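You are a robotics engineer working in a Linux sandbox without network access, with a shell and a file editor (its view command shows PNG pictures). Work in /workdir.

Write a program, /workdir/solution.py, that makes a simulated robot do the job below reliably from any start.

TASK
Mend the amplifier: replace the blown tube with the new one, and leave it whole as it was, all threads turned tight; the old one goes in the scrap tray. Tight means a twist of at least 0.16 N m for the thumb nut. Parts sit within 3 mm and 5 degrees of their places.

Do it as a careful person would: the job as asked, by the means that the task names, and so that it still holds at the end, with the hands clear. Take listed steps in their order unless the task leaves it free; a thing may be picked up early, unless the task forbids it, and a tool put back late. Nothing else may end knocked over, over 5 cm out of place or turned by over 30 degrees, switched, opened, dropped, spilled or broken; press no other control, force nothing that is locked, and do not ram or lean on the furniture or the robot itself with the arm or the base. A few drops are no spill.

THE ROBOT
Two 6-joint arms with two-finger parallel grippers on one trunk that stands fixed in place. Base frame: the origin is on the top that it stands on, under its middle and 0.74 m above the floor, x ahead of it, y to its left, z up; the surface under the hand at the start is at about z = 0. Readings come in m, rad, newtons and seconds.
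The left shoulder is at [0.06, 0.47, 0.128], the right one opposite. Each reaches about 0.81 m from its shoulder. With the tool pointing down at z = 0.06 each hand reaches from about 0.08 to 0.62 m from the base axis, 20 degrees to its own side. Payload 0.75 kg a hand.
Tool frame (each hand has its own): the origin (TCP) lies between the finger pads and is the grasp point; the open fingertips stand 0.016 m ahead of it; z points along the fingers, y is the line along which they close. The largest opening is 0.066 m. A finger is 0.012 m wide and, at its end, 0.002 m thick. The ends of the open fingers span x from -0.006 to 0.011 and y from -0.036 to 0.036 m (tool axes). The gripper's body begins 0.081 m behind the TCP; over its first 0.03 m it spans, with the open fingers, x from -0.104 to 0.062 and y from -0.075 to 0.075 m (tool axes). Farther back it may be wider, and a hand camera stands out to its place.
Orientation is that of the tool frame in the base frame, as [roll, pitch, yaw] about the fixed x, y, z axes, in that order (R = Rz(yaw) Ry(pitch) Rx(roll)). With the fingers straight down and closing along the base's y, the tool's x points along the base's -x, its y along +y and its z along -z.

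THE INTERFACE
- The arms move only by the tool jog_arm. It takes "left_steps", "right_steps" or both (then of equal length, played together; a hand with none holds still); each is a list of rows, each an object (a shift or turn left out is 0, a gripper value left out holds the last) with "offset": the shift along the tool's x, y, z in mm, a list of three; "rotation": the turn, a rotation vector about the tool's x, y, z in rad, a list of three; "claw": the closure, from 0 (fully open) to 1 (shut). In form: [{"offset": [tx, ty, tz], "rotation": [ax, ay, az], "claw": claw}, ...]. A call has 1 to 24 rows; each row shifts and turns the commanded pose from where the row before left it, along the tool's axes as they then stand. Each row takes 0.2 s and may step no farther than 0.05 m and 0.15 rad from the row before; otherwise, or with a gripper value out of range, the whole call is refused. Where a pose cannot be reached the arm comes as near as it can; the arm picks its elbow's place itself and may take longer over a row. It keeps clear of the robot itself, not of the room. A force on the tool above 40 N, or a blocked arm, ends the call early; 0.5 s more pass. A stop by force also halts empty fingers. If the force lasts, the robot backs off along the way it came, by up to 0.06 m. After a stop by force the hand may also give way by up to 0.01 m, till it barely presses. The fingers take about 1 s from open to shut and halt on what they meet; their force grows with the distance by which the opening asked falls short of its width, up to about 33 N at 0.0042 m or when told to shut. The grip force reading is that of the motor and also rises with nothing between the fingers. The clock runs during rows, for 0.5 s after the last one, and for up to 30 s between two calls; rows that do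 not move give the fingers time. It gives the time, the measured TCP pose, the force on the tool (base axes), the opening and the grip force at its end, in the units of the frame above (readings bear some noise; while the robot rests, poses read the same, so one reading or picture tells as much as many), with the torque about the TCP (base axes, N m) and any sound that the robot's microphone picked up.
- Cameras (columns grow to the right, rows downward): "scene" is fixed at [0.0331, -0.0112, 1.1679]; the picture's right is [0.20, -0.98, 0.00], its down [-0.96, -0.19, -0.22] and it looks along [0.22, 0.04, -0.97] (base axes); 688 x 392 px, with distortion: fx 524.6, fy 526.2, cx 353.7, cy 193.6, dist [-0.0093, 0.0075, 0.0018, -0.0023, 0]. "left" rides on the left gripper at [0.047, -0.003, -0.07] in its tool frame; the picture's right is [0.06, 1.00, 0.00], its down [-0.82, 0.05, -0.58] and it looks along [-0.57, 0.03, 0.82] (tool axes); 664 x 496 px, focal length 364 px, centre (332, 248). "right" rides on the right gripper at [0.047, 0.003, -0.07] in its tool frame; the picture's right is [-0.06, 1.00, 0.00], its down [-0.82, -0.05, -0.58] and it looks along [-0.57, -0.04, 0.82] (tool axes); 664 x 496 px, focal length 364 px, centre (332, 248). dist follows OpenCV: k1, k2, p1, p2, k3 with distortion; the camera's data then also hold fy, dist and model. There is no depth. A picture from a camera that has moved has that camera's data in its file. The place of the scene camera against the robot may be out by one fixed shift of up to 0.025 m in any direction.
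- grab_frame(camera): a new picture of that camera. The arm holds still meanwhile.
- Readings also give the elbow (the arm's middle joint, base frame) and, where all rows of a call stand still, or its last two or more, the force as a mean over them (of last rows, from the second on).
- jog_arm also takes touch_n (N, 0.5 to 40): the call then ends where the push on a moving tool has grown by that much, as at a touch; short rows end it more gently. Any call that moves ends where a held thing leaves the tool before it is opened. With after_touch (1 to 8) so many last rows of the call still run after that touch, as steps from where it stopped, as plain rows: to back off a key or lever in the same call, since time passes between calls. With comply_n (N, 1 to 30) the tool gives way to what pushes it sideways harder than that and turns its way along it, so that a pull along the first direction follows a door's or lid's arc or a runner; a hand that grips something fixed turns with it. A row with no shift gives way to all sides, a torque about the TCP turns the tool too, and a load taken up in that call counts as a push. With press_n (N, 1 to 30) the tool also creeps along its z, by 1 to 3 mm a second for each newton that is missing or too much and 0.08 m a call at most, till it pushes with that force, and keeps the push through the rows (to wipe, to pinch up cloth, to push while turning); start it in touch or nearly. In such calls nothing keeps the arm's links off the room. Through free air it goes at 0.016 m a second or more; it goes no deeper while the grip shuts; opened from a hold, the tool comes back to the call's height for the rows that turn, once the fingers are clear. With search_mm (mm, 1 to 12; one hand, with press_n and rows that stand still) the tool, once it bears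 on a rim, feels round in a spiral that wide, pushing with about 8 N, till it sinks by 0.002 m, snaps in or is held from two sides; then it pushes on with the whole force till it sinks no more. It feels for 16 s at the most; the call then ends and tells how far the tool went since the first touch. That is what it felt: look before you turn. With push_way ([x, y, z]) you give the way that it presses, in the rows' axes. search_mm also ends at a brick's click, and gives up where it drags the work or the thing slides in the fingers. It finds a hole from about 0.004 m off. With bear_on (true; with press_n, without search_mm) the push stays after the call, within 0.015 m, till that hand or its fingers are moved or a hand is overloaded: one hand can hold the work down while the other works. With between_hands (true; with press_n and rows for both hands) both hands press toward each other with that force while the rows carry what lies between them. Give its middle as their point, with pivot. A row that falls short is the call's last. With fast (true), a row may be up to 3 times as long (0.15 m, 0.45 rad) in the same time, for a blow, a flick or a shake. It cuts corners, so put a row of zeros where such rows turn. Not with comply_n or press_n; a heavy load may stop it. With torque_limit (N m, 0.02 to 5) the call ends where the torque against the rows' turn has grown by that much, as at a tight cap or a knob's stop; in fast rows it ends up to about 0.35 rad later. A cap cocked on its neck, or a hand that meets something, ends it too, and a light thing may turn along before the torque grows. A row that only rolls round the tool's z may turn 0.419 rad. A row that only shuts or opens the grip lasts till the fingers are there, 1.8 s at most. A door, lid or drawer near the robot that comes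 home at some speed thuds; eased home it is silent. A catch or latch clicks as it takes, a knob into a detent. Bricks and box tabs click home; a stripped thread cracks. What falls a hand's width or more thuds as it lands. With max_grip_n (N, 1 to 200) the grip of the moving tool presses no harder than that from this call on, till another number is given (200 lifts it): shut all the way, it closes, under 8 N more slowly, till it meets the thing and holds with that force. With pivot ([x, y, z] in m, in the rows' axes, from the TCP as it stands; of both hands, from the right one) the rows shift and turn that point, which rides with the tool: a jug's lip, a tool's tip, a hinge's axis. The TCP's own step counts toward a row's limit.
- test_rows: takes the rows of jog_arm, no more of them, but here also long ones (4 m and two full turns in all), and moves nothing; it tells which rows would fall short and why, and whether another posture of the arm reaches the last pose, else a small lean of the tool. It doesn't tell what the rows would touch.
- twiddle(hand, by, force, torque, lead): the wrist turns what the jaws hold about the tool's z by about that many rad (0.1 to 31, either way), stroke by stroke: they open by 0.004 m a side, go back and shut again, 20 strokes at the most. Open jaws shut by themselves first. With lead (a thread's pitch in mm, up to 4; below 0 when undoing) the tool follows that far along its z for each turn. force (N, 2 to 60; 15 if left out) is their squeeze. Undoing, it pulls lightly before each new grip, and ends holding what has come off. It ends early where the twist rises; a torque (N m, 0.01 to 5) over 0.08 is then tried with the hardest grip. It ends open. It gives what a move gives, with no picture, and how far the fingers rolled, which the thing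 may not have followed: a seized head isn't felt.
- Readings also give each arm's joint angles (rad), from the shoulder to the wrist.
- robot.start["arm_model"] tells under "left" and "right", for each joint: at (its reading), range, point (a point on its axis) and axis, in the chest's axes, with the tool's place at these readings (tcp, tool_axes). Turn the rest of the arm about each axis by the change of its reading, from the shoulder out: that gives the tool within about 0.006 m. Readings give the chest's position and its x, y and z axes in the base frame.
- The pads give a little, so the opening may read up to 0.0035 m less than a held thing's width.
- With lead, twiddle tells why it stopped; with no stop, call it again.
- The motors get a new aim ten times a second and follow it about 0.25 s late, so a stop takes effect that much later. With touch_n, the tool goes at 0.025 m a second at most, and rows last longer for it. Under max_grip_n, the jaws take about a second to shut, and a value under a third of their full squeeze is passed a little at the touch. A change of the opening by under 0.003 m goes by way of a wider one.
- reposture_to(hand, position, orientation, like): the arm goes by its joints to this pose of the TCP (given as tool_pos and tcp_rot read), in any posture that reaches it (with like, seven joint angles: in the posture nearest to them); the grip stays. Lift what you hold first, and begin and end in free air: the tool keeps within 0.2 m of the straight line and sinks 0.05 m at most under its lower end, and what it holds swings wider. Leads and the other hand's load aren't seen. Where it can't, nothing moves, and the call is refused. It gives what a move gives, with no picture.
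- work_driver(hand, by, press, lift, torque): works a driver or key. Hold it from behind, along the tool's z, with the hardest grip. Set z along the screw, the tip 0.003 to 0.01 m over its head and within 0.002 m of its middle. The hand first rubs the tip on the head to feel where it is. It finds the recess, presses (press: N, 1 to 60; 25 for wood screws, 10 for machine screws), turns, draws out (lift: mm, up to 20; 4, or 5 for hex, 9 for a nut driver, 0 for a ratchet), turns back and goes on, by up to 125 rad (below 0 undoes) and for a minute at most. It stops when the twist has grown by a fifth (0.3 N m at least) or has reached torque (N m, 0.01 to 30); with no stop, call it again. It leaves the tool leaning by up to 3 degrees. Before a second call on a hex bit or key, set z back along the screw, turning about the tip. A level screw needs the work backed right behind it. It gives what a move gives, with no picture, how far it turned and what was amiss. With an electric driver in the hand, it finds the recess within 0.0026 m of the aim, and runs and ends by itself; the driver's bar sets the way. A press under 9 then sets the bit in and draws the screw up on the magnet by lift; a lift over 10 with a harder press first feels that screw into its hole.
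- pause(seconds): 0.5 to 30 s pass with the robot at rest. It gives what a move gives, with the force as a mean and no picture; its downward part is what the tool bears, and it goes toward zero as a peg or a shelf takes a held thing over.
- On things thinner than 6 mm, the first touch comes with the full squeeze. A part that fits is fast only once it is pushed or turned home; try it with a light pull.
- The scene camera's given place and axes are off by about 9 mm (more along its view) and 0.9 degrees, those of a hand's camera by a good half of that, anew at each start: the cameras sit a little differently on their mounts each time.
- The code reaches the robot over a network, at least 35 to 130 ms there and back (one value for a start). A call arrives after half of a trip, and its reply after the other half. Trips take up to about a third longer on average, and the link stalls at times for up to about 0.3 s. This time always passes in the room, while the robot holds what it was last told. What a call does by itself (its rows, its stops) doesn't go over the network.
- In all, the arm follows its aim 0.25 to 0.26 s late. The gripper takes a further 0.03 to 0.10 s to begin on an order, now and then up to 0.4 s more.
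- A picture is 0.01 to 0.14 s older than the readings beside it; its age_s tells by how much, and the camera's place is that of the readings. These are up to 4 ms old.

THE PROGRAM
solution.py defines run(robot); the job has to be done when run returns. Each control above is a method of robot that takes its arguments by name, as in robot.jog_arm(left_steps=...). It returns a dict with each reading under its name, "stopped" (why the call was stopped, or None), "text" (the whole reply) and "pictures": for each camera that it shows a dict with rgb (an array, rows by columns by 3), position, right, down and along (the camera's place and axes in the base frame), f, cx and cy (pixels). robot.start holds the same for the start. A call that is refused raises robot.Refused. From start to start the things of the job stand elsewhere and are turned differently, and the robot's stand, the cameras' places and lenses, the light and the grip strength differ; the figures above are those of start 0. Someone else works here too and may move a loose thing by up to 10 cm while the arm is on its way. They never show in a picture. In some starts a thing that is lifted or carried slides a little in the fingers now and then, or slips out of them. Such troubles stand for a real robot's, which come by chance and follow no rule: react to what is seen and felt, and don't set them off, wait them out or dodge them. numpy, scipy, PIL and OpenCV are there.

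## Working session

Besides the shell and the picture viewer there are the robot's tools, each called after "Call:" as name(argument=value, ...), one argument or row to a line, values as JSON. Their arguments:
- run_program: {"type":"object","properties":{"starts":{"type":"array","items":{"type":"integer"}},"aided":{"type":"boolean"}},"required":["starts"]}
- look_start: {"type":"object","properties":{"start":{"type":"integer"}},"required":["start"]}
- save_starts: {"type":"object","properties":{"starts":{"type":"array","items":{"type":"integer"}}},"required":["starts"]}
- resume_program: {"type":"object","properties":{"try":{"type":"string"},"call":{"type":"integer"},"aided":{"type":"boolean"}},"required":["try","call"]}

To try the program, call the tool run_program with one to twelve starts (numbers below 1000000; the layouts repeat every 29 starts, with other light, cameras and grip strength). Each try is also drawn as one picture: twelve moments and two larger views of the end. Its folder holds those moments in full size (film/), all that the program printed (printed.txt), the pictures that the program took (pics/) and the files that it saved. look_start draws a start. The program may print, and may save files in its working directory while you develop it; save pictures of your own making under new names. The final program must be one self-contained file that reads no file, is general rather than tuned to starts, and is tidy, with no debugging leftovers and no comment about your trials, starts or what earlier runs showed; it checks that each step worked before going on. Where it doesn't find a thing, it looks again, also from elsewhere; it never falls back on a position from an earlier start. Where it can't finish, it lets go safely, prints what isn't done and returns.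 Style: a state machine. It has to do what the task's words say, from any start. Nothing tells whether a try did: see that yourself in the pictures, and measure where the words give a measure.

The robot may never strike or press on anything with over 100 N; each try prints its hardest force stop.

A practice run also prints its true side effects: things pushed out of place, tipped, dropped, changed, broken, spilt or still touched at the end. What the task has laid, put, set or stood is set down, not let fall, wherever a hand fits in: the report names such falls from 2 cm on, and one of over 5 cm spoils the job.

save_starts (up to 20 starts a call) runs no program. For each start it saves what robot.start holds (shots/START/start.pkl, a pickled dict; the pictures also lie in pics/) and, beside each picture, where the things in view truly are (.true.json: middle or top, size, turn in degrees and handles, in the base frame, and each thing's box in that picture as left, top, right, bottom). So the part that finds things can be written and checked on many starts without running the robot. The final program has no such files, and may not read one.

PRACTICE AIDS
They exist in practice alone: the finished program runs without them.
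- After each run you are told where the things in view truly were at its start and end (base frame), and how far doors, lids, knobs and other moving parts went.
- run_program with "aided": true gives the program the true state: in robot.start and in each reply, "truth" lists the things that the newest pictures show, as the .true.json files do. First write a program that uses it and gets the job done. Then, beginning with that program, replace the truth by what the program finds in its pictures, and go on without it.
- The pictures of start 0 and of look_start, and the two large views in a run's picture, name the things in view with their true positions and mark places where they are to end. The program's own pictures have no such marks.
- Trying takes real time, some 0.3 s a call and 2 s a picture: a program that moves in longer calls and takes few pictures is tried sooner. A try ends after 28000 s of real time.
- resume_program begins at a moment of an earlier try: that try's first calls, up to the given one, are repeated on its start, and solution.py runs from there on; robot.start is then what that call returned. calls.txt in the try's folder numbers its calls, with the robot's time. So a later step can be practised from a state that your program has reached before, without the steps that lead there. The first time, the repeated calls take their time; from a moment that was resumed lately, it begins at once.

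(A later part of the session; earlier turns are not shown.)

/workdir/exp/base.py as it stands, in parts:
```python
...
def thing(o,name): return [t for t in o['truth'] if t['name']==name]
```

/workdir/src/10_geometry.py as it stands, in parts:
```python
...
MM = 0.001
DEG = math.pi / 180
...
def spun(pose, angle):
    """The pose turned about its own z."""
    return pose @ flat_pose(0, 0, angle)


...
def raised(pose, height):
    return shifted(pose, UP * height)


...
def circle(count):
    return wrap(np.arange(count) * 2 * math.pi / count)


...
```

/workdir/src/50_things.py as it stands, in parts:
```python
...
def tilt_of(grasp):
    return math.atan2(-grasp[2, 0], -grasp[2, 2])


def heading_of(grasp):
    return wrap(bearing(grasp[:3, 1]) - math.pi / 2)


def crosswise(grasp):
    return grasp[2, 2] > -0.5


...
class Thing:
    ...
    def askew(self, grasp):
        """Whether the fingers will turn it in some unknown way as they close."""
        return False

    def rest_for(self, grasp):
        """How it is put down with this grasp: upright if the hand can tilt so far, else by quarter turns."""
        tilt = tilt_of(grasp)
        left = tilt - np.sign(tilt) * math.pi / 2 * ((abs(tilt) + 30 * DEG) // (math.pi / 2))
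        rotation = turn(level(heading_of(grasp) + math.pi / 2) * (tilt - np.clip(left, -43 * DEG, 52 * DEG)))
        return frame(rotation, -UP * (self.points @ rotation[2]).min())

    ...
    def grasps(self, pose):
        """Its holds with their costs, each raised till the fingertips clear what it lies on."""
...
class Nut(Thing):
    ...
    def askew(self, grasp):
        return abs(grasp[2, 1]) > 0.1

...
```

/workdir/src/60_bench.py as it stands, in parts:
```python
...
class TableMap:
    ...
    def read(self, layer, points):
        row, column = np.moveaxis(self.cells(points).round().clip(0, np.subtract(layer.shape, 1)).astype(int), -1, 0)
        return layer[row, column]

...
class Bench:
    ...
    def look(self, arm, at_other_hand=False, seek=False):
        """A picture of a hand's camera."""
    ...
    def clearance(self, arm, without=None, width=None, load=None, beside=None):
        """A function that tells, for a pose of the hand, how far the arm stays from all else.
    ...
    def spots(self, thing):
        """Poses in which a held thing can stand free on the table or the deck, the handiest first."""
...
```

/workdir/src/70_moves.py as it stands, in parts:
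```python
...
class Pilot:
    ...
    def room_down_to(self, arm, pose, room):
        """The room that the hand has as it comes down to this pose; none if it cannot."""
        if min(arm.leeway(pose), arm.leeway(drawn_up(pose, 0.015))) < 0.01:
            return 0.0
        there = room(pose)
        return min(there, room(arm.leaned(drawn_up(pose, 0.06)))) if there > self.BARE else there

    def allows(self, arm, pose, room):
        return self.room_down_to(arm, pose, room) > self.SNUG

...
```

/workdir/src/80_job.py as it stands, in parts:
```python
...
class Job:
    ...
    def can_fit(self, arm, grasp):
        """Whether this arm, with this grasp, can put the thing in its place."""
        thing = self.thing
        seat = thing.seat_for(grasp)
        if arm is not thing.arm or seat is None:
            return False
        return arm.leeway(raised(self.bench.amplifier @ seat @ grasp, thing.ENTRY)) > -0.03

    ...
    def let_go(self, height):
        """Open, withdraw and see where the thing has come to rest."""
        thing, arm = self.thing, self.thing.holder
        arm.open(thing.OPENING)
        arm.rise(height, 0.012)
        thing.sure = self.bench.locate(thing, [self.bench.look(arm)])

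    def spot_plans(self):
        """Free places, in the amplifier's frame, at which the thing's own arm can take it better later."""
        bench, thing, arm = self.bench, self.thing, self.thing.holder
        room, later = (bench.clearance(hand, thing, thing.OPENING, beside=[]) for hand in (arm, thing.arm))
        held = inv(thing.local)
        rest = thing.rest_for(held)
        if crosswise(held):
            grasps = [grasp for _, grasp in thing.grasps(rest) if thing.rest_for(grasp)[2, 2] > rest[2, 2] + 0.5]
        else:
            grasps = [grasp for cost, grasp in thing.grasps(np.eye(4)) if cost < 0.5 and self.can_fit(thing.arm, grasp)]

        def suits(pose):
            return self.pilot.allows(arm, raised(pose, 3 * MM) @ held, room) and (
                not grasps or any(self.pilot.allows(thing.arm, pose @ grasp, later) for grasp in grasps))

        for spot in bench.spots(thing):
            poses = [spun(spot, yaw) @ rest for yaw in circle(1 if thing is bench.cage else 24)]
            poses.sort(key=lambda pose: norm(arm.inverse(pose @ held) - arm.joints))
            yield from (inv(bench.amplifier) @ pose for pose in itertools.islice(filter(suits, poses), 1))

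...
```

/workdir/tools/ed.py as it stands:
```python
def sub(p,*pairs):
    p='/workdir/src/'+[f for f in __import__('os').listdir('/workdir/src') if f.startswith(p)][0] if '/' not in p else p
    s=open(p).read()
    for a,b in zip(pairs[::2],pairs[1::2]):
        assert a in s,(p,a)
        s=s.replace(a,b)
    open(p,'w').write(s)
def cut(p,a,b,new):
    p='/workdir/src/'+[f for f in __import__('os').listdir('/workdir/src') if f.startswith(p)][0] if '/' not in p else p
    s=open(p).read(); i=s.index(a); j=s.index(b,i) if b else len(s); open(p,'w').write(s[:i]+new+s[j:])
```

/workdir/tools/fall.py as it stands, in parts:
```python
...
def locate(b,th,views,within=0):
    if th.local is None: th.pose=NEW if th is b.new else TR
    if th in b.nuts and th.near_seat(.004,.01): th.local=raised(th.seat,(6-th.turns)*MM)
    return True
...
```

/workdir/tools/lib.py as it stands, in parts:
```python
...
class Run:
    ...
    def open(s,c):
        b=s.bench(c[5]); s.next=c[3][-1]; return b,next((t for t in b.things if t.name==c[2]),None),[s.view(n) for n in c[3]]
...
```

```bash
cd /workdir && cat src/40_arm.py src/70_moves.py; cat exp/drop.py; cat tools/build; cat tools/ed.py
```

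```text
# ---------------------------------------------------------------- arms

LIGHT, FIRM, HARD = 10, 20, 200     # grip limits in N


class Calibration:
    """A Kalman filter over the amplifier's place, the arms' joint errors and the cameras' errors."""

    OFFSET, SLACK, MOUNT = slice(0, 6), slice(6, 12), slice(12, 18)
    SLACK_SPREAD = np.array([0.15, 0.1, 0.1, 0.25, 0.25, 0.25]) * DEG
    DRIFT = np.array([0.05, 0.15, 0.2, 0.3, 0.3, 0.1]) * DEG

    def __init__(self):
        arm = np.r_[np.full(6, 2 * DEG), self.SLACK_SPREAD, np.full(3, 0.35 * DEG), 4 * MM, 4 * MM, 8 * MM]
        scene = np.r_[np.full(3, 0.7 * DEG), 8 * MM, 8 * MM, 16 * MM]
        self.x = np.zeros(45)
        self.cov = np.diag(np.r_[np.zeros(3), arm, arm, scene] ** 2)
        self.index = dict(left=np.arange(3, 21), right=np.arange(21, 39), scene=np.arange(39, 45))

    @property
    def amplifier(self):
        return flat_pose(*self.x[:3])

    def set_amplifier(self, pose, spread):
        self.x[:3] = *pose[:2, 3], bearing(pose[:3, 0])
        self.cov[:3, :3] += np.diag([spread, spread, 3 * spread]) ** 2

    def age(self, side, travel):
        """Let the joint errors wander over this much joint travel."""
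        slack, offset = self.index[side][self.SLACK], self.index[side][self.OFFSET]
        kept = np.exp(-0.1 - abs(travel) / 0.03)
        self.x[slack] *= kept
        self.cov[slack] *= kept[:, None]
        self.cov[:, slack] *= kept
        self.cov[slack, slack] += self.SLACK_SPREAD ** 2 * (1 - kept ** 2)
        self.cov[offset, offset] += self.DRIFT ** 2 * min(norm(travel[:5]), 1.5)

    def update(self, view, solids, camera, least_score, **options):
        fit = Fit([view], solids, lambda _, x: camera(self.x + x), self.cov, **options)
        good = fit.score >= least_score and fit.count >= 20
        if good:
            self.x, self.cov = self.x + fit.x, fit.cov
        return good


class Lag:
    """Learns how far each joint trails its command: by a sag, and by friction along its way."""

    FRICTION = np.array([2.5, 7.5, 6.5, 3.0, 3.5, 2.5]) * 1e-3

    def __init__(self):
        self.x = np.c_[np.zeros(6), self.FRICTION]
        self.cov = np.array([np.diag([5e-3, 0.4 * friction]) ** 2 for friction in self.FRICTION])

    def lead(self, way):
        return self.x[:, 0] + self.x[:, 1] * way

    def doubt(self, spread):
        self.cov[:, 0, 0] += spread ** 2

    def learn(self, way, travel, lag):
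        self.doubt(1e-3 + 0.02 * min(norm(travel), 0.4))
        for k in np.flatnonzero(abs(way) == 1):
            slope = np.array([1, way[k]])
            noise = 1.2e-3 + 0.02 * min(norm(travel), 0.3)
            gain = self.cov[k] @ slope / (slope @ self.cov[k] @ slope + noise ** 2)
            self.x[k] += gain * np.clip(lag[k] - slope @ self.x[k], -0.025, 0.025)
            self.cov[k] -= np.outer(gain, slope @ self.cov[k])
        self.x = self.x.clip([-0.07, 0], [0.07, 0.03])


class Arm:
    """One arm: its kinematics, its moves and its camera."""

    UPPER, ELBOW_SET, FOREARM, HAND = 0.3, 0.05955, 0.3, 0.1997
    LOWEST = np.array([-3.05, -1.81, 0.5, -3.05, 0.1, -3.05])
    PASSABLE = np.array([-3.05, -1.81, 0.38, -3.05, 0.1, -3.05])
    HIGHEST = np.array([3.05, 1.22, 3.1, 3.05, 2.199, 3.05])
    WIDEST = 66 * MM

    def __init__(self, robot, side, calibration):
        self.robot, self.side, self.calibration = robot, side, calibration
        start = robot.start
        self.shoulder = np.add(start['chest position'], start['arm_model'][side]['point'][1]).round(3)
        self.foot = FOOT.moved(frame(None, self.shoulder * [1, 1, 0]))
        mirror = 1 if side == 'left' else -1
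        axes = [[0.06 * mirror, -0.8165, -0.5742], [0.9982, 0.049 * mirror, 0.0345 * mirror], [0, -0.5752, 0.818]]
        self.stated_mount = frame(Rotation.from_matrix(axes).as_matrix(), (0.0473, -0.003 * mirror, -0.069))
        self.signs = np.array([-mirror, 1, 1, -mirror, 1, -mirror])
        self.sounds = ''
        self.note(start)
        self.aim = self.joints.copy()
        self.lag = Lag()
        self.joints_at_picture = self.joints
        self.held = None

    # ---- kinematics

    def forward(self, q):
        base = turn(UP * q[0])
        upper, fore = base @ turn([0, q[1], 0]), base @ turn([0, q[1] + q[2], 0])
        tool = fore @ turn(UP * q[3]) @ turn([0, q[4], 0]) @ turn(UP * q[5])
        wrist = self.shoulder + upper @ [self.ELBOW_SET, 0, self.UPPER] + fore[:, 2] * self.FOREARM
        return frame(tool, wrist + tool[:, 2] * self.HAND)

    def links(self, q):
        """Where the shoulder, the elbow and the wrist are."""
        elbow = self.shoulder + turn(UP * q[0]) @ turn([0, q[1], 0]) @ [self.ELBOW_SET, 0, self.UPPER]
        return np.array([self.shoulder, elbow, apply(self.forward(q), (0, 0, -self.HAND))])

    def solids(self, pose=None):
        """The whole arm as it stands, or with the hand at a pose."""
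        pose = self.pose if pose is None else pose
        shoulder, elbow, wrist = self.links(self.inverse(pose)) / MM
        return (placed(GRIPPER + finger_solids(self.width, None, whole=True), pose)
                + [self.foot, rod(shoulder, elbow, 55), rod(elbow, wrist, 40)])

    def own_room(self, pose, points):
        """How far points of the hand stay from where the robot, going by its readings, guards itself."""
        q = self.inverse(pose) - self.offsets()
        points, (shoulder, elbow, _) = apply(self.forward(q), points), self.links(q)
        upper = norm(points[:, None] - np.linspace(shoulder, elbow, 9), axis=2).min() - 0.07
        return min(upper, self.foot.distance(points).min() - 0.015, *(s.distance(points).min() for s in TRUNK))

    def inverse(self, pose):
        """Joint angles, elbow up; out of reach the elbow comes out straight."""
        wrist = pose[:3, 3] - self.HAND * pose[:3, 2] - self.shoulder
        out, span, upper = norm(wrist[:2]), norm(wrist), math.hypot(self.UPPER, self.ELBOW_SET)
        bend = math.acos(np.clip((upper ** 2 + span ** 2 - self.FOREARM ** 2) / (2 * upper * span), -1, 1))
        lift = math.atan2(out, wrist[2]) - bend
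        fore = math.atan2(out - upper * math.sin(lift), wrist[2] - upper * math.cos(lift))
        lift -= math.atan2(self.ELBOW_SET, self.UPPER)
        m = (turn(UP * bearing(wrist)) @ turn([0, fore, 0])).T @ pose[:3, :3]
        return np.array([bearing(wrist), lift, fore - lift, math.atan2(m[1, 2], m[0, 2]),
                         math.acos(np.clip(m[2, 2], -1, 1)), math.atan2(m[2, 1], -m[2, 0])])

    def errors(self, x=None):
        return (self.calibration.x if x is None else x)[self.calibration.index[self.side]]

    def offsets(self, x=None):
        return self.errors(x)[Calibration.OFFSET] + self.errors(x)[Calibration.SLACK]

    def mount(self, x=None):
        return self.stated_mount @ step_pose(self.errors(x)[Calibration.MOUNT])

    @property
    def pose(self):
        return self.forward(self.joints + self.offsets())

    def leeway(self, pose, lowest=LOWEST):
        """How far, in rad, the nearest joint is from its limit; below zero out of reach."""
        q = self.inverse(pose) - self.offsets()
        return min((q - lowest).min(), (self.HIGHEST - q).min())

    def outward(self, pose):
        return (pose[:3, 3] - self.shoulder) * [1, 1, 0]

    def drawn_in(self, pose, reach):
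        """The pose, brought within this reach of the arm's base."""
        out = self.outward(pose)
        return shifted(pose, unit(out) * min(reach - norm(out), 0))

    def leaned(self, pose):
        """The pose, with the fingers leaned away from the shoulder as far as its reach needs."""
        axis = np.cross(unit(self.outward(pose)), UP)
        for lean in np.arange(0, 60) * DEG:
            result = swung(pose, axis * lean, pose[:3, 3])
            q = self.inverse(result) - self.offsets()
            if q[2] > self.LOWEST[2] and q[4] < self.HIGHEST[4] - 0.03:
                return result
        return pose

    # ---- moves

    def note(self, reply):
        self.reply = reply
        self.joints = np.delete(reply[f'{self.side}_joint angles'], 2) * self.signs
        self.width = reply[f'{self.side}_width']
        self.force = np.array(reply[f'{self.side}_force'])
        self.torque = np.array(reply[f'{self.side}_ft_torque'])
        self.sounds += str(reply.get('heard', ''))

    @property
    def twist(self):
        """The torque against tightening: the lesser of those about the vertical and the tool's axis."""
        return min(self.torque @ UP, -self.torque @ self.pose[:3, 2])

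    def lose_aim(self):
        """The robot has changed the commanded pose by itself: take it to be where the arm is."""
        self.aim = self.joints.copy()
        self.lag.x[:, 0] = 0
        self.lag.doubt(0.01)

    def play(self, rows, may_stop=False, **options):
        """Play rows.  A stop is a trouble unless it is awaited, and so is an emptied hand."""
        for first in range(0, len(rows), 24):
            self.note(self.robot.jog_arm(**{f'{self.side}_steps': rows[first:first + 24]}, **options))
            if self.reply['stopped'] or 'press_n' in options:
                self.lose_aim()
            if self.held and self.width < 0.4 * self.held.WIDTH:
                thing = self.held
                thing.hand_to(None)
                thing.sure = False
                raise Trouble(f'the {thing.name} left the fingers')
            if self.reply['stopped'] and not may_stop:
                raise Trouble(f'the {self.side} hand was stopped: {self.reply["stopped"]}')
            if any(float(gap) > 4 * MM for gap in re.findall(r'would meet[^;]*; short by ([\d.]+) m', self.reply['text'])):
                raise Trouble(f'the {self.side} arm would meet the robot')

    def between(self, first, last, pace, spin=0.14):
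        """Poses on the straight way between two sets of joint angles; the wrist rolls as it must."""
        ends = []
        for q in (first, last):
            pose = self.forward(q)
            lean, heading = split(pose, -UP)
            ends.append(np.r_[pose[:3, 3], lean, q[0] - q[5] + wrap(heading - q[0] + q[5])])
        change = ends[1] - ends[0]
        count = max(1, math.ceil(norm(change[:3]) / pace), math.ceil((norm(change[3:6]) + abs(change[6])) / spin))
        return [frame(turn(s[3:6]), s[:3]) @ hand_pose((0, 0, 0), s[6]) for s in np.linspace(*ends, count + 1)]

    def rows_to(self, aim, pace=0.035):
        way, self.aim = self.between(self.aim, aim, pace), aim
        steps = [pose_step(inv(a) @ b) for a, b in zip(way, way[1:])]
        return [dict(offset=(s[3:] / MM).tolist(), rotation=s[:3].tolist()) for s in steps]

    def roll_rows(self, angle, spin=0.418):
        count = max(1, math.ceil(abs(angle) / spin))
        self.aim = self.aim + [0, 0, 0, 0, 0, angle]
        return [dict(rotation=[0.0, 0.0, float(angle / count)])] * count

    def move(self, pose, pace=0.035, free=True, **options):
        """Go straight to a pose, leading each joint by its lag, which a free move also learns."""
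        goal = self.inverse(pose) - self.offsets()
        if norm(self.forward(goal + self.offsets()) - pose) > 1 * MM:
            raise Trouble(f'the {self.side} hand cannot reach {pose[:3, 3].round(3)}')
        travel = goal - self.joints
        way = np.sign(travel) * (abs(travel) > 1.0e-3)
        ahead = goal + self.lag.lead(way)
        self.play(self.rows_to(ahead, pace) + [{}] + self.rows_to(goal + self.lag.lead(0.3 * way)), **options)
        if free:
            if norm(self.force) > 16 and norm(self.miss(pose)) > 3 * MM:
                self.relax()
                raise Trouble(f'the {self.side} hand has met something')
            self.lag.learn(way, travel, ahead - self.joints)

    def miss(self, pose, point=(0, 0, 0)):
        """From where a point of the tool is to where it would be at this pose."""
        return apply(pose, point) - apply(self.pose, point)

    def settle(self, pose, within=0.8 * MM, point=(0, 0, 0), tries=4):
        """Move slowly in free air till a point of the tool is in place; heights count half."""
        for _ in range(tries):
            self.move(pose, 0.012)
            if norm(self.miss(pose, point) * [1, 1, 0.5]) < within:
                break

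    def relax(self):
        """Stop pushing on whatever the hand touches."""
        self.play(self.rows_to(self.joints + self.lag.lead(0)))

    def lower(self, pose, depth):
        """Go down from a pose in small steps till something bears the hand."""
        for down in np.arange(2.5 * MM, depth, 2.5 * MM):
            before, goal = self.pose[2, 3], raised(pose, -down)
            self.move(goal, 4 * MM, free=False)
            if self.miss(goal)[2] < -2 * MM and before - self.pose[2, 3] < 1.5 * MM and self.force[2] > 3:
                break
        self.relax()

    def press(self, force, **options):
        self.play([{}] * 8, may_stop=True, press_n=force, push_way=(-self.pose[2, :3]).tolist(), **options)

    def rise(self, height, pace=0.015):
        self.move(self.leaned(raised(self.pose, height)), pace)

    def opening(self, width):
        return dict(claw=float(np.clip(1 - width / self.WIDEST, 0, 1)))

    def open(self, width=WIDEST):
        if self.held:
            self.held.hand_to(None)
        self.play([self.opening(width)])

    def grip(self):
        self.play([dict(claw=1.0), {}], max_grip_n=HARD)

    def stroke(self, back, angle, squeeze, **options):
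        """Open a little, roll back, shut on the nut and roll it by an angle."""
        rows = [self.opening(Nut.OPENING)] + self.roll_rows(back) + [{}, dict(claw=1.0)] + self.roll_rows(angle)
        self.play(rows, max_grip_n=squeeze, **options)

    # ---- camera

    def view_of(self, picture):
        view = View(picture)
        self.calibration.age(self.side, self.joints - self.joints_at_picture)
        self.joints_at_picture = self.joints
        view.pose = self.pose @ self.mount()
        return view

    def see_fingers(self, view):
        """Learn the camera's place on the hand from the fingers' outlines."""
        def keep(points):
            return points[:, 2] > np.where(points[:, 0] < 0, -22 * MM, -12 * MM)
        return self.calibration.update(view, finger_solids(self.width), self.mount, 0.65, keep=keep)


# ---------------------------------------------------------------- ways

class Pilot:
    """Takes the hands about the bench without touching anything."""

    BARE, SNUG, AMPLE = 3 * MM, 8 * MM, 22 * MM

    def __init__(self, bench):
        self.bench = bench

    def room_down_to(self, arm, pose, room):
        """The room that the hand has as it comes down to this pose; none if it cannot."""
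        if min(arm.leeway(pose), arm.leeway(drawn_up(pose, 0.015))) < 0.01:
            return 0.0
        there = room(pose)
        return min(there, room(arm.leaned(drawn_up(pose, 0.06)))) if there > self.BARE else there

    def allows(self, arm, pose, room):
        return self.room_down_to(arm, pose, room) > self.SNUG

    def ways(self, arm, goal, passable):
        """Lists of poses by which to reach the goal: none, then ever higher ones, then any."""
        yield []
        ends, lowest = (arm.pose, goal), max(arm.pose[2, 3], goal[2, 3])
        for reach, height in itertools.product((1.0, 0.33), np.arange(lowest, max(lowest + 0.01, 0.4), 0.025)):
            lifted = [raised(pose, height - pose[2, 3]) for pose in ends]
            drawn_in = [arm.drawn_in(pose, reach) for pose in lifted]
            yield [lifted[0], *drawn_in, lifted[1]]
        shifts = sorted(np.random.default_rng(0).uniform((-0.16, -0.16, 0), 0.16, (120, 3)), key=norm)
        exits = [[shifted(end, shift) for shift in shifts if passable([end, arm.leaned(shifted(end, shift))])]
                 for end in ends]
        yield from itertools.product(*(poses[::1 + len(poses) // 14] for poses in exits))

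    def travel(self, arm, goal):
        room = self.bench.clearance(arm, arm.held, load=arm.held)
        if room(goal) < 0:
            raise Trouble(f'the {arm.side} hand has no room where it should go')
        ends = [(pose[:3, 3], min(room(pose), self.AMPLE) - 3 * MM) for pose in (arm.pose, goal)]

        def clear(pose):
            need = min(self.AMPLE, *(margin + 0.12 * norm(pose[:2, 3] - at[:2]) for at, margin in ends))
            return arm.leeway(pose, arm.PASSABLE) > -0.04 and room(pose) >= need

        def passable(poses):
            joints = [arm.inverse(pose) for pose in poses]
            return all(clear(pose) for a, b in zip(joints, joints[1:]) for pose in arm.between(a, b, 0.02)[1:])

        for way in self.ways(arm, goal, passable):
            poses = [arm.pose, *map(arm.leaned, way), goal]
            if passable(poses):
                for before, pose in zip(poses, poses[1:]):
                    if norm(pose - before) > 1e-3:
                        arm.move(pose, 0.025 if arm.held else 0.04)
                return
        raise Trouble(f'the {arm.side} hand has no free way')

    def stow(self, arm):
        """Bring a hand back in front of its own base."""
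        rest = hand_pose((0.22, arm.shoulder[1], 0.28), 0)
        if norm(arm.miss(rest)) > 0.04:
            self.travel(arm, rest)

    def go(self, arm, pose):
        if not self.bench.other(arm).held:
            self.stow(self.bench.other(arm))
        self.travel(arm, arm.leaned(pose))

    def vantage(self, point, arms, target=None, distance=0.2, dislike=lambda heading: 0):
        """An arm, and a pose from which its camera has a point in plain sight."""
        aim = frame(None, (distance * math.sin(18 * DEG) - 0.047, 0, 0.069 - distance * math.cos(18 * DEG)))
        options = []
        for arm, heading, tilt in itertools.product(arms, circle(18), (-15, 0, 15, 30, 45)):
            pose = hand_pose(point, heading, tilt * DEG) @ aim
            if arm.leeway(pose) > 0.03:
                effort = abs(arm.inverse(pose) - arm.joints) @ [0.5, 0.5, 0.3, 0.1, 0.1, 0.1]
                options.append((effort + abs(tilt - 15) / 30 + dislike(heading), arm, pose))
        busy = [solid for arm in self.bench.arms if arm not in arms for solid in arm.solids()]
        rooms = {arm: self.bench.clearance(arm, beside=busy) for arm in arms}
        solids = self.bench.solids(target) + busy
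        for _, arm, pose in sorted(options, key=lambda option: option[0]):
            eye = (pose @ arm.mount())[:3, 3]
            if not any(s.blocks(eye, point[None], 0.9)[0] for s in solids) and rooms[arm](pose) > self.AMPLE:
                return arm, pose
        return None, None

    def look_at(self, point, **wishes):
        """A picture of a point by an empty hand, or None if neither can get it."""
        arm, pose = self.vantage(point, [arm for arm in self.bench.arms if not arm.held], **wishes)
        if arm is None:
            return None
        self.go(arm, pose)
        if arm.width < 0.055:
            arm.open()
        return self.bench.look(arm)


def PREP(job):
    rng=np.random.default_rng(int(abs(sum(job.robot.start['pictures']['scene']['position']))*1e4)+SALT); b=job.bench
    plan={}
    for th in rng.permutation([b.cage,b.old,b.new])[:2]: plan[th]=[rng.choice(['pick','set_aside','fit_cage'] if th is b.cage else ['pick','scrap'] if th is b.old else ['pick','plug_in','plug_in']),0]
    for th,p in plan.items(): p[1]=2 if p[0]=='pick' else int(rng.integers(1,3))
    _play=Arm.play
    def play(s,rows,may_stop=False,**o):
        p=plan.get(s.held)
        if p and p[0]==job.state.__name__ and not o and 'offset' in rows[0]:
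            p[1]-=1
            if p[1]==0:
                k=int(rng.integers(1,max(2,len(rows)-1))); say('!!! INJECT drop',s.held.name)
                s.robot.jog_arm(**{s.side+'_steps':rows[:min(k,20)]+[s.opening(s.width+0.006),{},{}]}); rows=[dict(claw=1.0),{}]
                try: _play(s,rows)
                finally: s.lose_aim()
                raise Trouble('injected, but still held')
        _play(s,rows,may_stop,**o)
    Arm.play=play
#!/usr/bin/env python3
# build [final] | build [RUN CALL] [-x 'python code'] : dev build
import sys,glob,pickle,base64,py_compile
a=sys.argv[1:]; s=''.join(open(f).read() for f in sorted(glob.glob('/workdir/src/*.py')))
if a!=['final']:
    if '-x' in a: i=a.index('-x'); s+='\n'+a[i+1]+'\n'; a=a[:i]
    if a:
        S=[x for x in pickle.load(open(glob.glob(f'/workdir/runs/{a[0]}')[0]+'/dev.pkl','rb'))['snaps'] if x[0]==int(a[1])][0]; print(S[:2]); s+=f"SNAP='{base64.b64encode(S[2]).decode()}'\n"
    s+=open('/workdir/exp/dev.py').read()
open('/workdir/solution.py','w').write(s); py_compile.compile('/workdir/solution.py',doraise=True)
def sub(p,*pairs):
    p='/workdir/src/'+[f for f in __import__('os').listdir('/workdir/src') if f.startswith(p)][0] if '/' not in p else p
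    s=open(p).read()
    for a,b in zip(pairs[::2],pairs[1::2]):
        assert a in s,(p,a)
        s=s.replace(a,b)
    open(p,'w').write(s)
def cut(p,a,b,new):
    p='/workdir/src/'+[f for f in __import__('os').listdir('/workdir/src') if f.startswith(p)][0] if '/' not in p else p
    s=open(p).read(); i=s.index(a); j=s.index(b,i) if b else len(s); open(p,'w').write(s[:i]+new+s[j:])
```

```bash
cd /workdir && cat > /tmp/e7.py <<'E'
exec(open('/workdir/tools/ed.py').read())
sub('80',"""            grasps = [grasp for _, grasp in thing.grasps(rest) if thing.rest_for(grasp)[2, 2] > rest[2, 2] + 0.5]
""","""            grasps = [grasp for _, grasp in thing.grasps(rest)
                      if not thing.askew(grasp) and thing.rest_for(grasp)[2, 2] > rest[2, 2] + 0.5]
""")
E
python3 /tmp/e7.py && tools/build && cat tools/lib.py | head -40 && time tools/fall2 nut 120 2>&1 | tail -45
```

```text
import glob,pickle,sys
exec(''.join(open(f).read() for f in sorted(glob.glob('/workdir/src/*.py'))))
np.set_printoptions(precision=1,suppress=True,linewidth=200)
class Fake:
    def __init__(s,start): s.start=start
def load(d): return pickle.load(open(d+'/log.pkl','rb'))
import os,json
import io,zlib
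GRID=TableMap().grid
_P={}
def PTS(n,t):
    if n not in _P: _P[n]=filling(t.solids)
    return _P[n]
class Run:
    def __init__(s,g):
        s.d=glob.glob(f'/workdir/runs/{g}')[0] if '/' not in g else g; s.log=load(s.d); s.__dict__.update(pickle.load(open(s.d+'/dev.pkl','rb'))); s.name=s.d.split('/')[-1]
    def bench(s,blob):
        u=pickle.Unpickler(io.BytesIO(zlib.decompress(blob))); u.persistent_load=lambda n:s if n=='robot' else globals().get(n.replace('OLD_','').replace('NEW_','')); o=u.load()
        b=o[3].bench if isinstance(o,tuple) else o
        for a in b.arms: a.foot=FOOT.moved(frame(None,a.shoulder*[1,1,0]))
        for t in b.things: t.points=PTS(t.name,t)
        return o
    def picture(s,no):
        m=s.views[no]; p=dict(s.log[m['log']][2]['pictures'][m['side']]); p['rgb']=cv2.imdecode(p['rgb'],1); return p
    def view(s,no):
        m=s.views[no]; v=View(s.picture(no)); v.pose,v.exact,v.no=m['pose'],m['exact'],no; v.hidden=np.frombuffer(zlib.decompress(m['hid']),np.uint8).reshape(v.hidden.shape).copy(); return v
    def grab_frame(s,camera): return dict(pictures={camera:s.picture(s.next)})
    def case(s,call,kinds=('locate','gauge'),k=0):
        c=[c for c in s.cases if c[0]==call and c[1] in kinds][k]; return s.open(c)
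    def open(s,c):
        b=s.bench(c[5]); s.next=c[3][-1]; return b,next((t for t in b.things if t.name==c[2]),None),[s.view(n) for n in c[3]]
    def truth(s,no,b,th):
        """(centre in amp frame, entry)"""
        amp=None
        for n,kw,o in s.log[:s.views[no]['log']+1]:
            t=o.get('truth') or []; t=t['things'] if isinstance(t,dict) else t
            for x in t:
                if x['name']=='tube amplifier': amp=np.r_[np.subtract(x['centre'][:2],(.034,0)),0]
        n={'cage':'tube cage'}.get(th.name,th.name.replace('left ','').replace('right ',''))
        m=[(x['centre']-amp,x) for x in t if x['name']==n and amp is not None]
      2 FAIL 2;      6 FAIL 4;     65 ok 1;     39 ok 2;      8 ok 3;
FAIL 4 12 L12 l amp[69,-18,70] tilt90 dir175 no hand can get at 3s
FAIL 4 47 L18 r amp[44,-34,66] tilt0 dir0 no hand can get at 5s
FAIL 2 52 L23 l amp[-49,166,8] tilt180 dir-74 there is no free place for 29s
FAIL 4 67 L9 r amp[-117,-270,8] tilt180 dir46 no hand can get at 3s
FAIL 4 69 L11 l amp[152,88,10] tilt47 dir126 no hand can get at 4s
FAIL 4 78 L20 r amp[103,26,66] tilt0 dir0 no hand can get at 4s
FAIL 4 110 L23 r amp[41,-82,71] tilt90 dir-2 no hand can get at 3s
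FAIL 2 119 L3 r amp[-10,-167,8] tilt180 dir-39 there is no free place for 14s
real	5m36.240s
user	10m39.507s
sys	0m5.168s
```

```bash
cd /workdir && export OMP_NUM_THREADS=1; (python3 tools/fall.py nut 52 53 -v; python3 tools/fall.py nut 67 68 -v; python3 tools/fall.py nut 69 70 -v) 2>&1 | tail & python3 tools/fall.py nut 119 120 -v 2>&1 | tail; wait; grep 'ok 3' /tmp/fall_nut; sort -t' ' -k8 /tmp/fall_nut | awk '{print $NF}' | sort -n | tail -5
```

```text
FAIL 2 119 L3 r amp[-10, -167, 8] tilt180 dir-39 there is no free place for the right thumb nut <r[189, -305, 17] t20 h-75 >r[237, -268, 75] t20 h-75 <r[238, -270, 72] t42 h-75 14s
FAIL 2 52 L23 l amp[-49, 166, 8] tilt180 dir-74 there is no free place for the left thumb nut <l[195, -11, 18] t0 h139 >l[142, 87, 18] t0 h-135 <l[154, 95, 14] t42 h30 31s
FAIL 4 67 L9 r amp[-117, -270, 8] tilt180 dir46 no hand can get at the right thumb nut <r[147, -80, 178] t0 h90 >r[30, -205, 120] t0 h120 4s
FAIL 4 69 L11 l amp[152, 88, 10] tilt47 dir126 no hand can get at the left thumb nut <r[297, -230, 178] t0 h90 >r[180, -220, 121] t0 h90 4s
ok 3 17 L17 r amp[167, -73, 8] tilt180 dir154 6s
ok 3 20 L20 r amp[-33, -162, 8] tilt180 dir56 there is no free place for the right thumb nut 22s
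ok 3 31 L2 l amp[59, 166, 8] tilt180 dir-156 3s
ok 3 45 L16 l amp[3, 165, 8] tilt180 dir-42 4s
ok 3 60 L2 l amp[47, 36, 68] tilt47 dir111 no hand can get at the left thumb nut 4s
ok 3 81 L23 l amp[-91, 146, 8] tilt180 dir-144 9s
ok 3 86 L28 l amp[87, 172, 8] tilt180 dir-104 3s
ok 3 105 L18 l amp[-87, 131, 8] tilt180 dir-23 7s
13s
14s
22s
29s
39s
```

```bash
cd /workdir && export OMP_NUM_THREADS=1; cat > /tmp/x.py <<'E'
arm=th.holder; held=inv(th.local); rest=th.rest_for(held)
print('tilt',tilt_of(held)/DEG,'rest',rest[2,2],'held',held[:3,3]/MM, 'hand z',(rest@held)[2,3]/MM)
room, later = (b.clearance(hand, th, th.OPENING, beside=[]) for hand in (arm, th.arm))
grasps=[g for _,g in th.grasps(rest) if not th.askew(g) and th.rest_for(g)[2,2]>rest[2,2]+.5]
print([(round(tilt_of(g)/DEG),round(heading_of(g)/DEG)) for g in grasps])
for spot in itertools.islice(b.spots(th),0,12,3):
    print(spot[:3,3]/MM)
    print(' ',[round(job.pilot.room_down_to(arm,raised(spun(spot,y)@rest,3*MM)@held,room)/MM) for y in circle(24)])
    print(' ',[max(round(job.pilot.room_down_to(th.arm,spun(spot,y)@rest@g,later)/MM) for g in grasps) for y in circle(24)])
E
X="$(cat /tmp/x.py)" python3 tools/fall.py nut 52 53 -v 2>&1 | tail -16 > /tmp/o1 &  X="$(cat /tmp/x.py)" python3 tools/fall.py nut 119 120 -v 2>&1 | tail -16; wait; cat /tmp/o1; cat src/20_shapes.py | sed -n 1,83p
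```

```text
FAIL 2 119 L3 r amp[-10, -167, 8] tilt180 dir-39 there is no free place for the right thumb nut <r[189, -305, 17] t20 h-75 >r[237, -268, 75] t20 h-75 <r[238, -270, 72] t42 h-75 13s
tilt 138.0 rest 6.123233995736766e-17 held [-2.8 10.3  1. ] hand z 23.24195034585492
[(0, 105), (-20, 105), (-42, 105), (15, -75), (21, -75), (0, -75), (35, -75), (48, -75)]
[ 235. -260.   58.]
  [-28, -28, -26, -27, -24, -11, -1, 4, 9, 15, 13, 13, 13, 12, 3, -2, -7, -18, -16, -16, 0, 0, -27, -29]
  [13, 13, 13, 9, -3, 0, 0, 0, 0, 0, 0, 0, -28, -28, -28, -27, -15, -2, 8, 9, 10, 10, 11, 11]
[ 265. -260.   58.]
  [-26, -29, -29, -25, -25, -27, -16, -1, 0, 13, 15, 14, 10, 7, 4, -3, -13, -40, -40, -28, 0, -16, -19, -27]
  [13, 13, 13, 2, 0, 0, 0, 0, 0, 0, 0, 0, -29, -28, -28, -28, -21, -15, 0, 5, 13, 13, 13, 13]
[ 250. -125.   58.]
  [-29, -28, -29, -29, -29, -25, -29, -29, -29, 0, -29, -23, -22, -23, -12, -16, -29, -38, -33, -20, -8, 0, -14, -20]
  [-19, -15, -22, -24, -35, 0, 0, 0, 0, 0, 0, 0, 0, 0, -27, -25, -28, -27, -28, -25, 0, 0, 0, -21]
[ 275. -305.    0.]
  [-29, -42, -36, -23, -19, -17, -5, -2, 3, 3, 3, 3, 3, 3, 3, 1, -5, -10, -40, 0, 0, -25, -23, -25]
  [0, 0, 0, 0, -2, 0, 0, 0, 0, 0, 0, -24, -30, -41, -30, -23, 0, 0, 0, 0, 0, 0, 0, 0]
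FAIL 2 52 L23 l amp[-49, 166, 8] tilt180 dir-74 there is no free place for the left thumb nut <l[195, -11, 18] t0 h139 >l[142, 87, 18] t0 h-135 <l[154, 95, 14] t42 h30 30s
tilt 137.99999999999997 rest -1.6081226496766364e-16 held [  2.8 -10.3   1. ] hand z 23.241950345854963
[(0, -75), (-20, -75), (-42, -75), (15, 105), (21, 105), (0, 105), (35, 105), (48, 105)]
[145.  90.   0.]
  [0, -6, -1, 3, 3, 15, 15, 15, 15, 15, 15, 15, 0, 3, 3, 3, 6, 0, -13, -16, -7, -7, -7, -7]
  [0, 0, 0, 0, 0, -1, -14, -22, 0, 0, 0, 0, 0, 0, 0, 0, 0, 5, 9, 12, 12, 0, 0, 0]
[145. 110.   0.]
  [0, 1, 3, 3, 3, 15, 15, 15, 15, 3, 3, 3, 0, 3, 3, 3, 3, 3, 3, -14, -12, -14, -11, -10]
  [0, 0, 0, 0, 0, 0, -1, -17, 0, 0, 0, 0, 0, 0, 0, 0, 8, 8, 12, 12, 0, 0, 0, 0]
[165. 110.   0.]
  [0, 0, 3, 3, 5, 11, 15, 15, 15, 3, 3, 3, 0, 3, 3, 3, 3, 1, -1, -11, -8, -6, -8, -10]
  [0, 0, 0, 0, 0, 1, -1, -14, 0, 0, 0, 0, 0, 0, 0, 0, 0, -2, 12, 12, 0, 0, 0, 0]
[125. 130.   0.]
  [0, -11, -4, 3, 15, 15, 15, 3, 3, 3, 3, 3, 3, 3, 3, 3, 3, 3, 3, -12, -12, -11, -8, 0]
  [0, 0, 0, 0, 0, 0, 0, -13, 0, 0, 0, 0, 0, 0, 0, 0, 12, 12, 12, 0, 0, 0, 0, 0]
# ---------------------------------------------------------------- shapes
# The amplifier's frame is on the table under the middle socket, x toward the transformers.
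# A loose thing's frame is at its foot.  A tube's red stripe faces along its -x.

TABLE_RGB = np.array([116, 145, 112])
DECK = 58 * MM
STUD_Y = 126 * MM
THREAD_PITCH = 1 * MM
THREAD_TURNS = 6

CHASSIS = [
    box((-40, 120), (-150, 150), (8, 58), 'red', 4),
    box((73.7, 98.3), (-109.5, -30.5), (58, 123.5), 'dark'),
    box((73.7, 98.3), (44.5, 105.5), (58, 111.3), 'dark'),
    box((58, 114), (-104, -36), (58, 118)),
    box((58, 114), (49, 101), (58, 106)),
    lathe([(13.2, 109.7), (13.2, 110)], 'light', (90, 4)),
    lathe([(13.2, 58), (9, 100)], None, (90, 4)),
    box((-41, -40), (-143, 143), (0, 49)),
    box((-53, -40), (10, 85), (22, 44)),
]
STUD = [lathe([(2.75, 0), (2.75, 9.5)], 'light', sides=10)]
TUBE = [
    lathe([(4, 0), (4, 12)], 'dark', sides=8),
    lathe([(9, 4), (9, 12)], sides=8),
    lathe([(15.95, 12), (15.95, 30)], 'dark'),
    lathe([(14.35, 30), (14.35, 70)], 'glass'),
    lathe([(14, 70), (14, 73.5), (13, 78.7), (10.4, 82.9), (6.6, 85.9), (2.4, 87.3)], 'mirror'),
]
UNDER_CAGE = [
    lathe([(16.1, 58), (16.1, 70)], 'light'),
    lathe([(16.1, 58), (16.1, 70)], 'light', (0, -56)),
    lathe([(15.5, 71), (14.3, 135), (6, 145)], None, (0, -56), 10),
    lathe([(11.9, 62), (11.9, 108)], 'light', (0, 56)),
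    lathe([(14.3, 58), (14.3, 62)], 'light', (0, 56)),
]
CAGE = [
    box((-29, 29), (-88, 88), (0, 98), 'dark'),
    box((-16, 16), (-140, 140), (0, 2), 'dark'),
    box((-6, 6), (-52, 52), (98, 131)),
]
NUT = [
    lathe([(12.4, 6), (12.4, 15)], 'brass'),
    lathe([(6, 0), (6, 6)], 'brass', sides=10),
    lathe([(3.15, 15), (3.15, 15.05)], 'black', sides=12),
    lathe([(3.15, -0.05), (3.15, 0)], 'black', sides=12),
]
TRAY = [Solid(corners([lathe([(12.6, z), (12.6, z + 0.1)], None, (x * a, y * b), 12)
                       for x, y, z in ((50, 29, 0), (57.5, 32, 31.5)) for a in (1, -1) for b in (1, -1)]), 'yellow')]
TRAY_WALLS = [box(*sides, (0, 32), 'yellow') for sides in (
    ((-70, -65), (-45, 45)), ((65, 70), (-45, 45)), ((-70, 70), (-45, -40)), ((-70, 70), (40, 45)))]
TRAY_FLOOR = 4 * MM

TUBE_SEAT = flat_pose(0, 0, 0, 59 * MM)
CAGE_SEAT = flat_pose(0, 0, 0, DECK)
NUT_SEATS = dict(left=flat_pose(0, STUD_Y, -90 * DEG, 60 * MM), right=flat_pose(0, -STUD_Y, 90 * DEG, 60 * MM))

# The robot's trunk in the base frame, an arm's foot, and a gripper's body in its tool frame.
TRUNK = [
    lathe([(50, 0), (50, 35)], 'grey'),
    box((-33, 33), (-33, 33), (35, 70)),
    lathe([(30, 70), (25, 100)], sides=8),
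    rod((-2, 0, 100), (-69, 0, 300), 16.3, 'dark', 16),
    rod((-67, 0, 295), (-190, 0, 660), 23),
]
FOOT = lathe([(110, 0), (50, 150)], sides=8)
GRIPPER = [
    box((-40, 32), (-76, 76), (-110, -77)),
    box((-106, 0), (-23, 23), (-150, -100)),
    box((32, 62), (-16, 16), (-95, -70)),
    box((-38, 38), (-38, 38), (-235, -110)),
]


def finger_solids(width, colour='black', whole=False):
    """The fingers in the tool frame: their tapered ends, or the whole of them."""
    layers = [((-0.3, 9.4), (-0.55, 1.1), 14.6), ((-14.9, 18.3), (3.1, 21.0), -30.0)]
    if whole:
        layers += [((-22, 23), (4.5, 27), -47.0), ((-28, -10), (6.3, 27), -70.0)]
    points = np.array([[x, y, z] for xs, ys, z in layers for x in xs for y in ys]) * MM + [0, width / 2, 0]
    return [Solid(points * [1, side, 1], colour) for side in (1, -1)]
```

```bash
cd /workdir && cat > /tmp/e8.py <<'E'
exec(open('/workdir/tools/ed.py').read())
cut('80',"    def spot_plans(self):","        for spot in bench.spots(thing):",'''    def spot_plans(self):
        """Free places, in the amplifier's frame, at which a hand can get a better hold of the thing later."""
        bench, thing, arm = self.bench, self.thing, self.thing.holder
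        rooms = {hand: bench.clearance(hand, thing, thing.OPENING, beside=[]) for hand in bench.arms}
        held = inv(thing.local)
        rest = thing.rest_for(held)
        if crosswise(held):
            later = [(hand, grasp) for _, grasp in thing.grasps(rest) for hand in bench.arms
                     if not thing.askew(grasp) and thing.rest_for(grasp)[2, 2] > rest[2, 2] + 0.5]
        else:
            later = [(thing.arm, grasp) for cost, grasp in thing.grasps(np.eye(4))
                     if cost < 0.5 and self.can_fit(thing.arm, grasp)]

        def suits(pose):
            return self.pilot.allows(arm, raised(pose, 3 * MM) @ held, rooms[arm]) and (
                not later or any(self.pilot.allows(hand, pose @ grasp, rooms[hand]) for hand, grasp in later))

''')
sub('80',"""        thing.sure = self.bench.locate(thing, [self.bench.look(arm)])

    def spot_plans""","""        thing.sure = self.bench.locate(thing, [self.bench.look(arm)], 0.03 * (not thing.sure))

    def spot_plans""")
E
python3 /tmp/e8.py && tools/build && export OMP_NUM_THREADS=1; (python3 tools/fall.py nut 52 53 -v;  python3 tools/fall.py nut 20 21 -v) 2>&1 | tail & python3 tools/fall.py nut 119 120 -v 2>&1 | tail; wait; cat exp/dev.py; cat tools/odd; cat tools/seg
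```

```text
FAIL 2 119 L3 r amp[-10, -167, 8] tilt180 dir-39 there is no free place for the right thumb nut <r[189, -305, 17] t20 h-75 >r[237, -268, 75] t20 h-75 <r[238, -270, 72] t42 h-75 15s
ok 3 52 L23 l amp[-49, 166, 8] tilt180 dir-74 <l[195, -11, 18] t0 h139 >l[176, -28, 18] t0 h150 <r[176, -34, 20] t48 h45 >r[48, -142, 18] t42 h45 <r[29, -161, 18] t42 h-135 >r[96, -118, 22] t48 h30 7s
ok 3 20 L20 r amp[-33, -162, 8] tilt180 dir56 there is no free place for the right thumb nut <r[212, -346, 18] t0 h-115 >r[280, -370, 18] t0 h-90 <r[280, -376, 14] t42 h-90 >r[90, -171, 23] t48 h-120 <r[82, -184, 23] t48 h60 >r[95, -169, 17] t42 h-120 28s

# ======== dev wrapper
import pickle, time, traceback, sys
LOG=[]; TXT=open('dev.txt','w'); NCALL=[0]
def f1(a,n=1): return '['+' '.join(f'{x:.{n}f}' for x in np.ravel(a))+']'
def say(*a): print(*a,file=TXT,flush=True)
def pstr(T):
    lean=turn_between(-UP,T[:3,2]); return f1(T[:3,3]/MM)+f1(lean[:2]/DEG)+' hd %.1f'%(bearing(-turn(-lean)@T[:3,0])/DEG)
def ostr(T):
    lean=turn_between(UP,T[:3,2]); return f1(T[:3,3]/MM)+f1(lean[:2]/DEG)+' yaw %.1f'%(bearing(turn(-lean)@T[:3,0])/DEG)
class Rec:
    def __init__(s,r): s._r=r; s.start=r.start; s.Refused=r.Refused; s.truth=r.start.get('truth'); LOG.append(('start',{},r.start))
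    def __getattr__(s,n):
        def f(**kw):
            o=getattr(s._r,n)(**kw); NCALL[0]+=1
            LOG.append((n,kw,o))
            if o.get('truth'): s.truth=o['truth']
            s.lastkw=(n,{k:(v if 'steps' not in k else len(v)) for k,v in kw.items()})
            return o
        return f
_note=Arm.note
def note(s,o):
    _note(s,o)
    if not hasattr(s,'aim'): return
    std=('time_s','left_','right_','chest','left joints','right joints','truth','stops so far')
    extra=[l for l in o['text'].split('\n') if not l.startswith(std)]
    n,kw=s.robot.lastkw
    say(f"#{NCALL[0]} t{o['time_s']:.0f} {s.side[0]} {n[:3]}",*[f'{k}={v}' if 'steps' not in k else v for k,v in kw.items()],'|',pstr(s.pose),'F'+f1(s.force,0),'Tz%.2f w%.1f'%(s.torque[2],s.width/MM),*extra)
Arm.note=note
_fit=Fit.__init__; NFIT=[0]
def fit_init(s,views,solids,camera,cov,*a,**kw):
    t=time.time(); _fit(s,views,solids,camera,cov,*a,**kw); NFIT[0]+=1; s.no=NFIT[0]
    who=[f.name for f in traceback.extract_stack()[-5:-1]]
    s.chi=norm(np.linalg.lstsq(s.root,s.x,rcond=1e-6)[0])
    if who[-1]=='update': say(f'#{NCALL[0]}   f{s.no} {who[-3]}/{who[-2]} {s.score:.2f} n{s.count} chi{s.chi:.1f}'); draw(s)
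def draw(s):
    ims=[]
    for v in s.views[-2:]:
        im=np.ascontiguousarray((255*(v.image[...,::-1].clip(0,255)/255)**0.7).astype(np.uint8)); c=s.camera(v,s.x)
        P,N,C=v.outline(c,s.solids,s.others,s.keep)
        cv2.drawContours(im,cv2.findContours(v.hidden.astype(np.uint8),cv2.RETR_LIST,cv2.CHAIN_APPROX_SIMPLE)[0],-1,(120,60,0),1)
        if len(P):
            px=v.pixels(apply(inv(c),P)); off,ok=v.find_edges(px,unit((N@c[:3,:3])[:,:2]),C,3)
            for u,g in zip(px,ok&(abs(off)<1.5)): cv2.circle(im,tuple(np.round(u).astype(int)),1,(255,255,0) if g else (255,0,255),-1)
        ims.append(cv2.copyMakeBorder(im,0,496-im.shape[0],0,0,cv2.BORDER_CONSTANT)[:,:664])
    cv2.imwrite(f'fit{s.no:03d}.jpg',np.hstack(ims),[cv2.IMWRITE_JPEG_QUALITY,85])
Fit.__init__=fit_init
_ft=fit_thing; FITS=[]
def fit_thing(*a,**k):
    f=_ft(*a,**k); FITS.append(f); return f
def versus(b,th):
    t=b.robot.truth; t=t['things'] if isinstance(t,dict) else t or []
    n={'cage':'tube cage'}.get(th.name,th.name.replace('left ','').replace('right ',''))
    for x in t:
        if x['name']=='tube amplifier': AMP0[:]=np.r_[np.subtract(x['centre'][:2],(.034,0)),0]
    c=apply(inv(b.amplifier),th.centre)
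    m=[(norm(x['centre']-AMP0-c),'TRUE-est'+f1((x['centre']-AMP0-c)/MM)+' yaw %.0f tilt %.0f'%(x['yaw']+90,x['tilt'])) for x in t if x['name']==n]
    return min(m)[1] if m else ''
AMP0=np.zeros(3)
def watch(name):
    old=getattr(Bench,name)
    def f(b,th,views,*a,**k):
        FITS.clear(); t=time.time(); before=None if th.local is None else th.local.copy(); CASES.append((NCALL[0],name,th.name,[v.no for v in views],k,dumps(b)))
        r=old(b,th,views,*a,**k)
        fit=(min(FITS,key=lambda f:norm(f.pose[:3,3]-th.pose[:3,3])) if r else max(FITS,key=lambda f:f.score)) if FITS else None
        if fit: draw(fit)
        d=pose_step(inv(before)@th.local) if r and before is not None else np.zeros(6)
        say(f'#{NCALL[0]}   {name} {th.name}:','ok' if r else 'FAIL',fit and f'f{fit.no} {fit.score:.2f}/{fit.merit:.2f} n{fit.count} of{len(FITS)}',ostr(inv(b.amplifier)@th.pose)+' d%.1fmm %.1fdeg'%(norm(d[3:])/MM,norm(d[:3])/DEG)+(' unmarked' if not getattr(th,'marked',1) else '')+' '+versus(b,th) if r else '',f'({time.time()-t:.1f}s)')
        return r
    setattr(Bench,name,f)
CASES=[]; watch('locate'); watch('gauge')
import io,base64,zlib
class _P(pickle.Pickler):
    def persistent_id(s,o):
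        if isinstance(o,Rec): return 'robot'
        if isinstance(o,type) and globals().get(o.__name__) is o and o.__module__==__name__: return o.__name__
        if isinstance(o,View): return 'none'
        if isinstance(o,np.ndarray) and o.shape==GRID.shape: return 'GRID'
        if isinstance(o,list):
            for n in ('NUT','CAGE','TUBE','TRAY'):
                if o is globals()[n]: return n
GRID=TableMap().grid
def dumps(obj):
    b=io.BytesIO(); _P(b).dump(obj); return zlib.compress(b.getvalue())
def unsnap(robot):
    u=pickle.Unpickler(io.BytesIO(zlib.decompress(base64.b64decode(SNAP)))); u.persistent_load=lambda n:robot if n=='robot' else globals().get(n)
    NCALL[0],NFIT[0],AMP0[:],obj=u.load(); return obj
VIEWS=[]; SNAPS=[]
def record(name):
    old=getattr(Bench,name)
    def f(b,*a,**k):
        CASES.append((NCALL[0]+1,name,a[0].side if a else 'scene',[len(VIEWS)],k,dumps(b)))
        v=old(b,*a,**k); v.no=len(VIEWS); side=a[0].side if a else 'scene'
        VIEWS.append(dict(call=NCALL[0],log=len(LOG)-1,side=side,pose=v.pose,amp=b.amplifier,exact=v.exact,hid=zlib.compress(v.hidden.tobytes()))); return v
    setattr(Bench,name,f)
record('look'); record('overview')
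def run(robot):
    robot=Rec(robot)
    try:
        job=unsnap(robot) if 'SNAP' in globals() else Job(robot)
        if 'PREP' in globals(): PREP(job)
        while job.state:
            name=job.state.__name__; n=len(job.troubles)
            if name!='choose':
                say(f'=== #{NCALL[0]} {name} {job.thing and job.thing.name}'); SNAPS.append((NCALL[0],name,dumps((NCALL[0],NFIT[0],AMP0,job))))
                if 'STOP' in globals() and STOP(job): break
            job.step()
            for t in job.troubles[n:]: say('!!! TROUBLE',t)
    except BaseException: say('!!! CRASH',traceback.format_exc()); print(traceback.format_exc()[-300:])
    finally:
        for n,kw,o in LOG:
            for p in (o.get('pictures') or {}).values():
                if p['rgb'].ndim==3: p['rgb']=cv2.imencode('.jpg',p['rgb'],[cv2.IMWRITE_JPEG_QUALITY,96,cv2.IMWRITE_JPEG_SAMPLING_FACTOR,cv2.IMWRITE_JPEG_SAMPLING_FACTOR_444])[1].ravel()
        pickle.dump(LOG,open('log.pkl','wb')); pickle.dump(dict(views=VIEWS,snaps=SNAPS,cases=CASES),open('dev.pkl','wb'))
#!/usr/bin/env python3
# only the unusual things of each run
import sys,glob,re,collections
for d in sorted(glob.glob('/workdir/runs/'+sys.argv[1]),key=lambda d:int(d.split('start')[-1])):
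    o=[];T=open(d+'/dev.txt').read(); n=collections.Counter(); first={}
    for l in T.split('\n'):
        if l.startswith('==='):
            p=l.split(); s=p[2].replace('_nut','')+'.'+p[3][0]; n[s]+=1; first.setdefault(s,p[1]); at=p[1]
        if l.startswith('!!!'): o.append('!!'+at+s+'('+l[12:][-50:]+')')
        if 'FAIL' in l: o.append('FAIL'+l.split()[0]+l.split()[2][0])
    usual={'undo.l':2,'undo.r':2,'wind.l':2,'wind.r':2,'pick.c':2,'tighten.l':2,'tighten.r':2}
    al=[(m[0],float(m[1])) for m in re.findall(r'(#\d+) +f\d+ look/align ([\d.]+)',T)]
    print(d.split('start')[-1],'|',*[f'{s}x{k}{first[s]}' for s,k in n.items() if k>usual.get(s,1) or s[:4]=='hand' or s[:4]=='find' and s!='find.n'],'|',*o[:6],'+%d'%(len(o)-6) if len(o)>6 else '','| noalign',sum(a<.5 for _,a in al))
#!/bin/bash
# seg RUNglob FROM TO : dev log between call numbers
/workdir/tools/show $(ls -d /workdir/runs/$1) | awk -v a=$2 -v b=$3 '{ if (match($0,/#[0-9]+/)) n=substr($0,RSTART+1,RLENGTH-1)+0; if (n>=a && n<=b) print }' | sed 's/ thumb nut/ nut/' | cut -c1-${W:-200}
```

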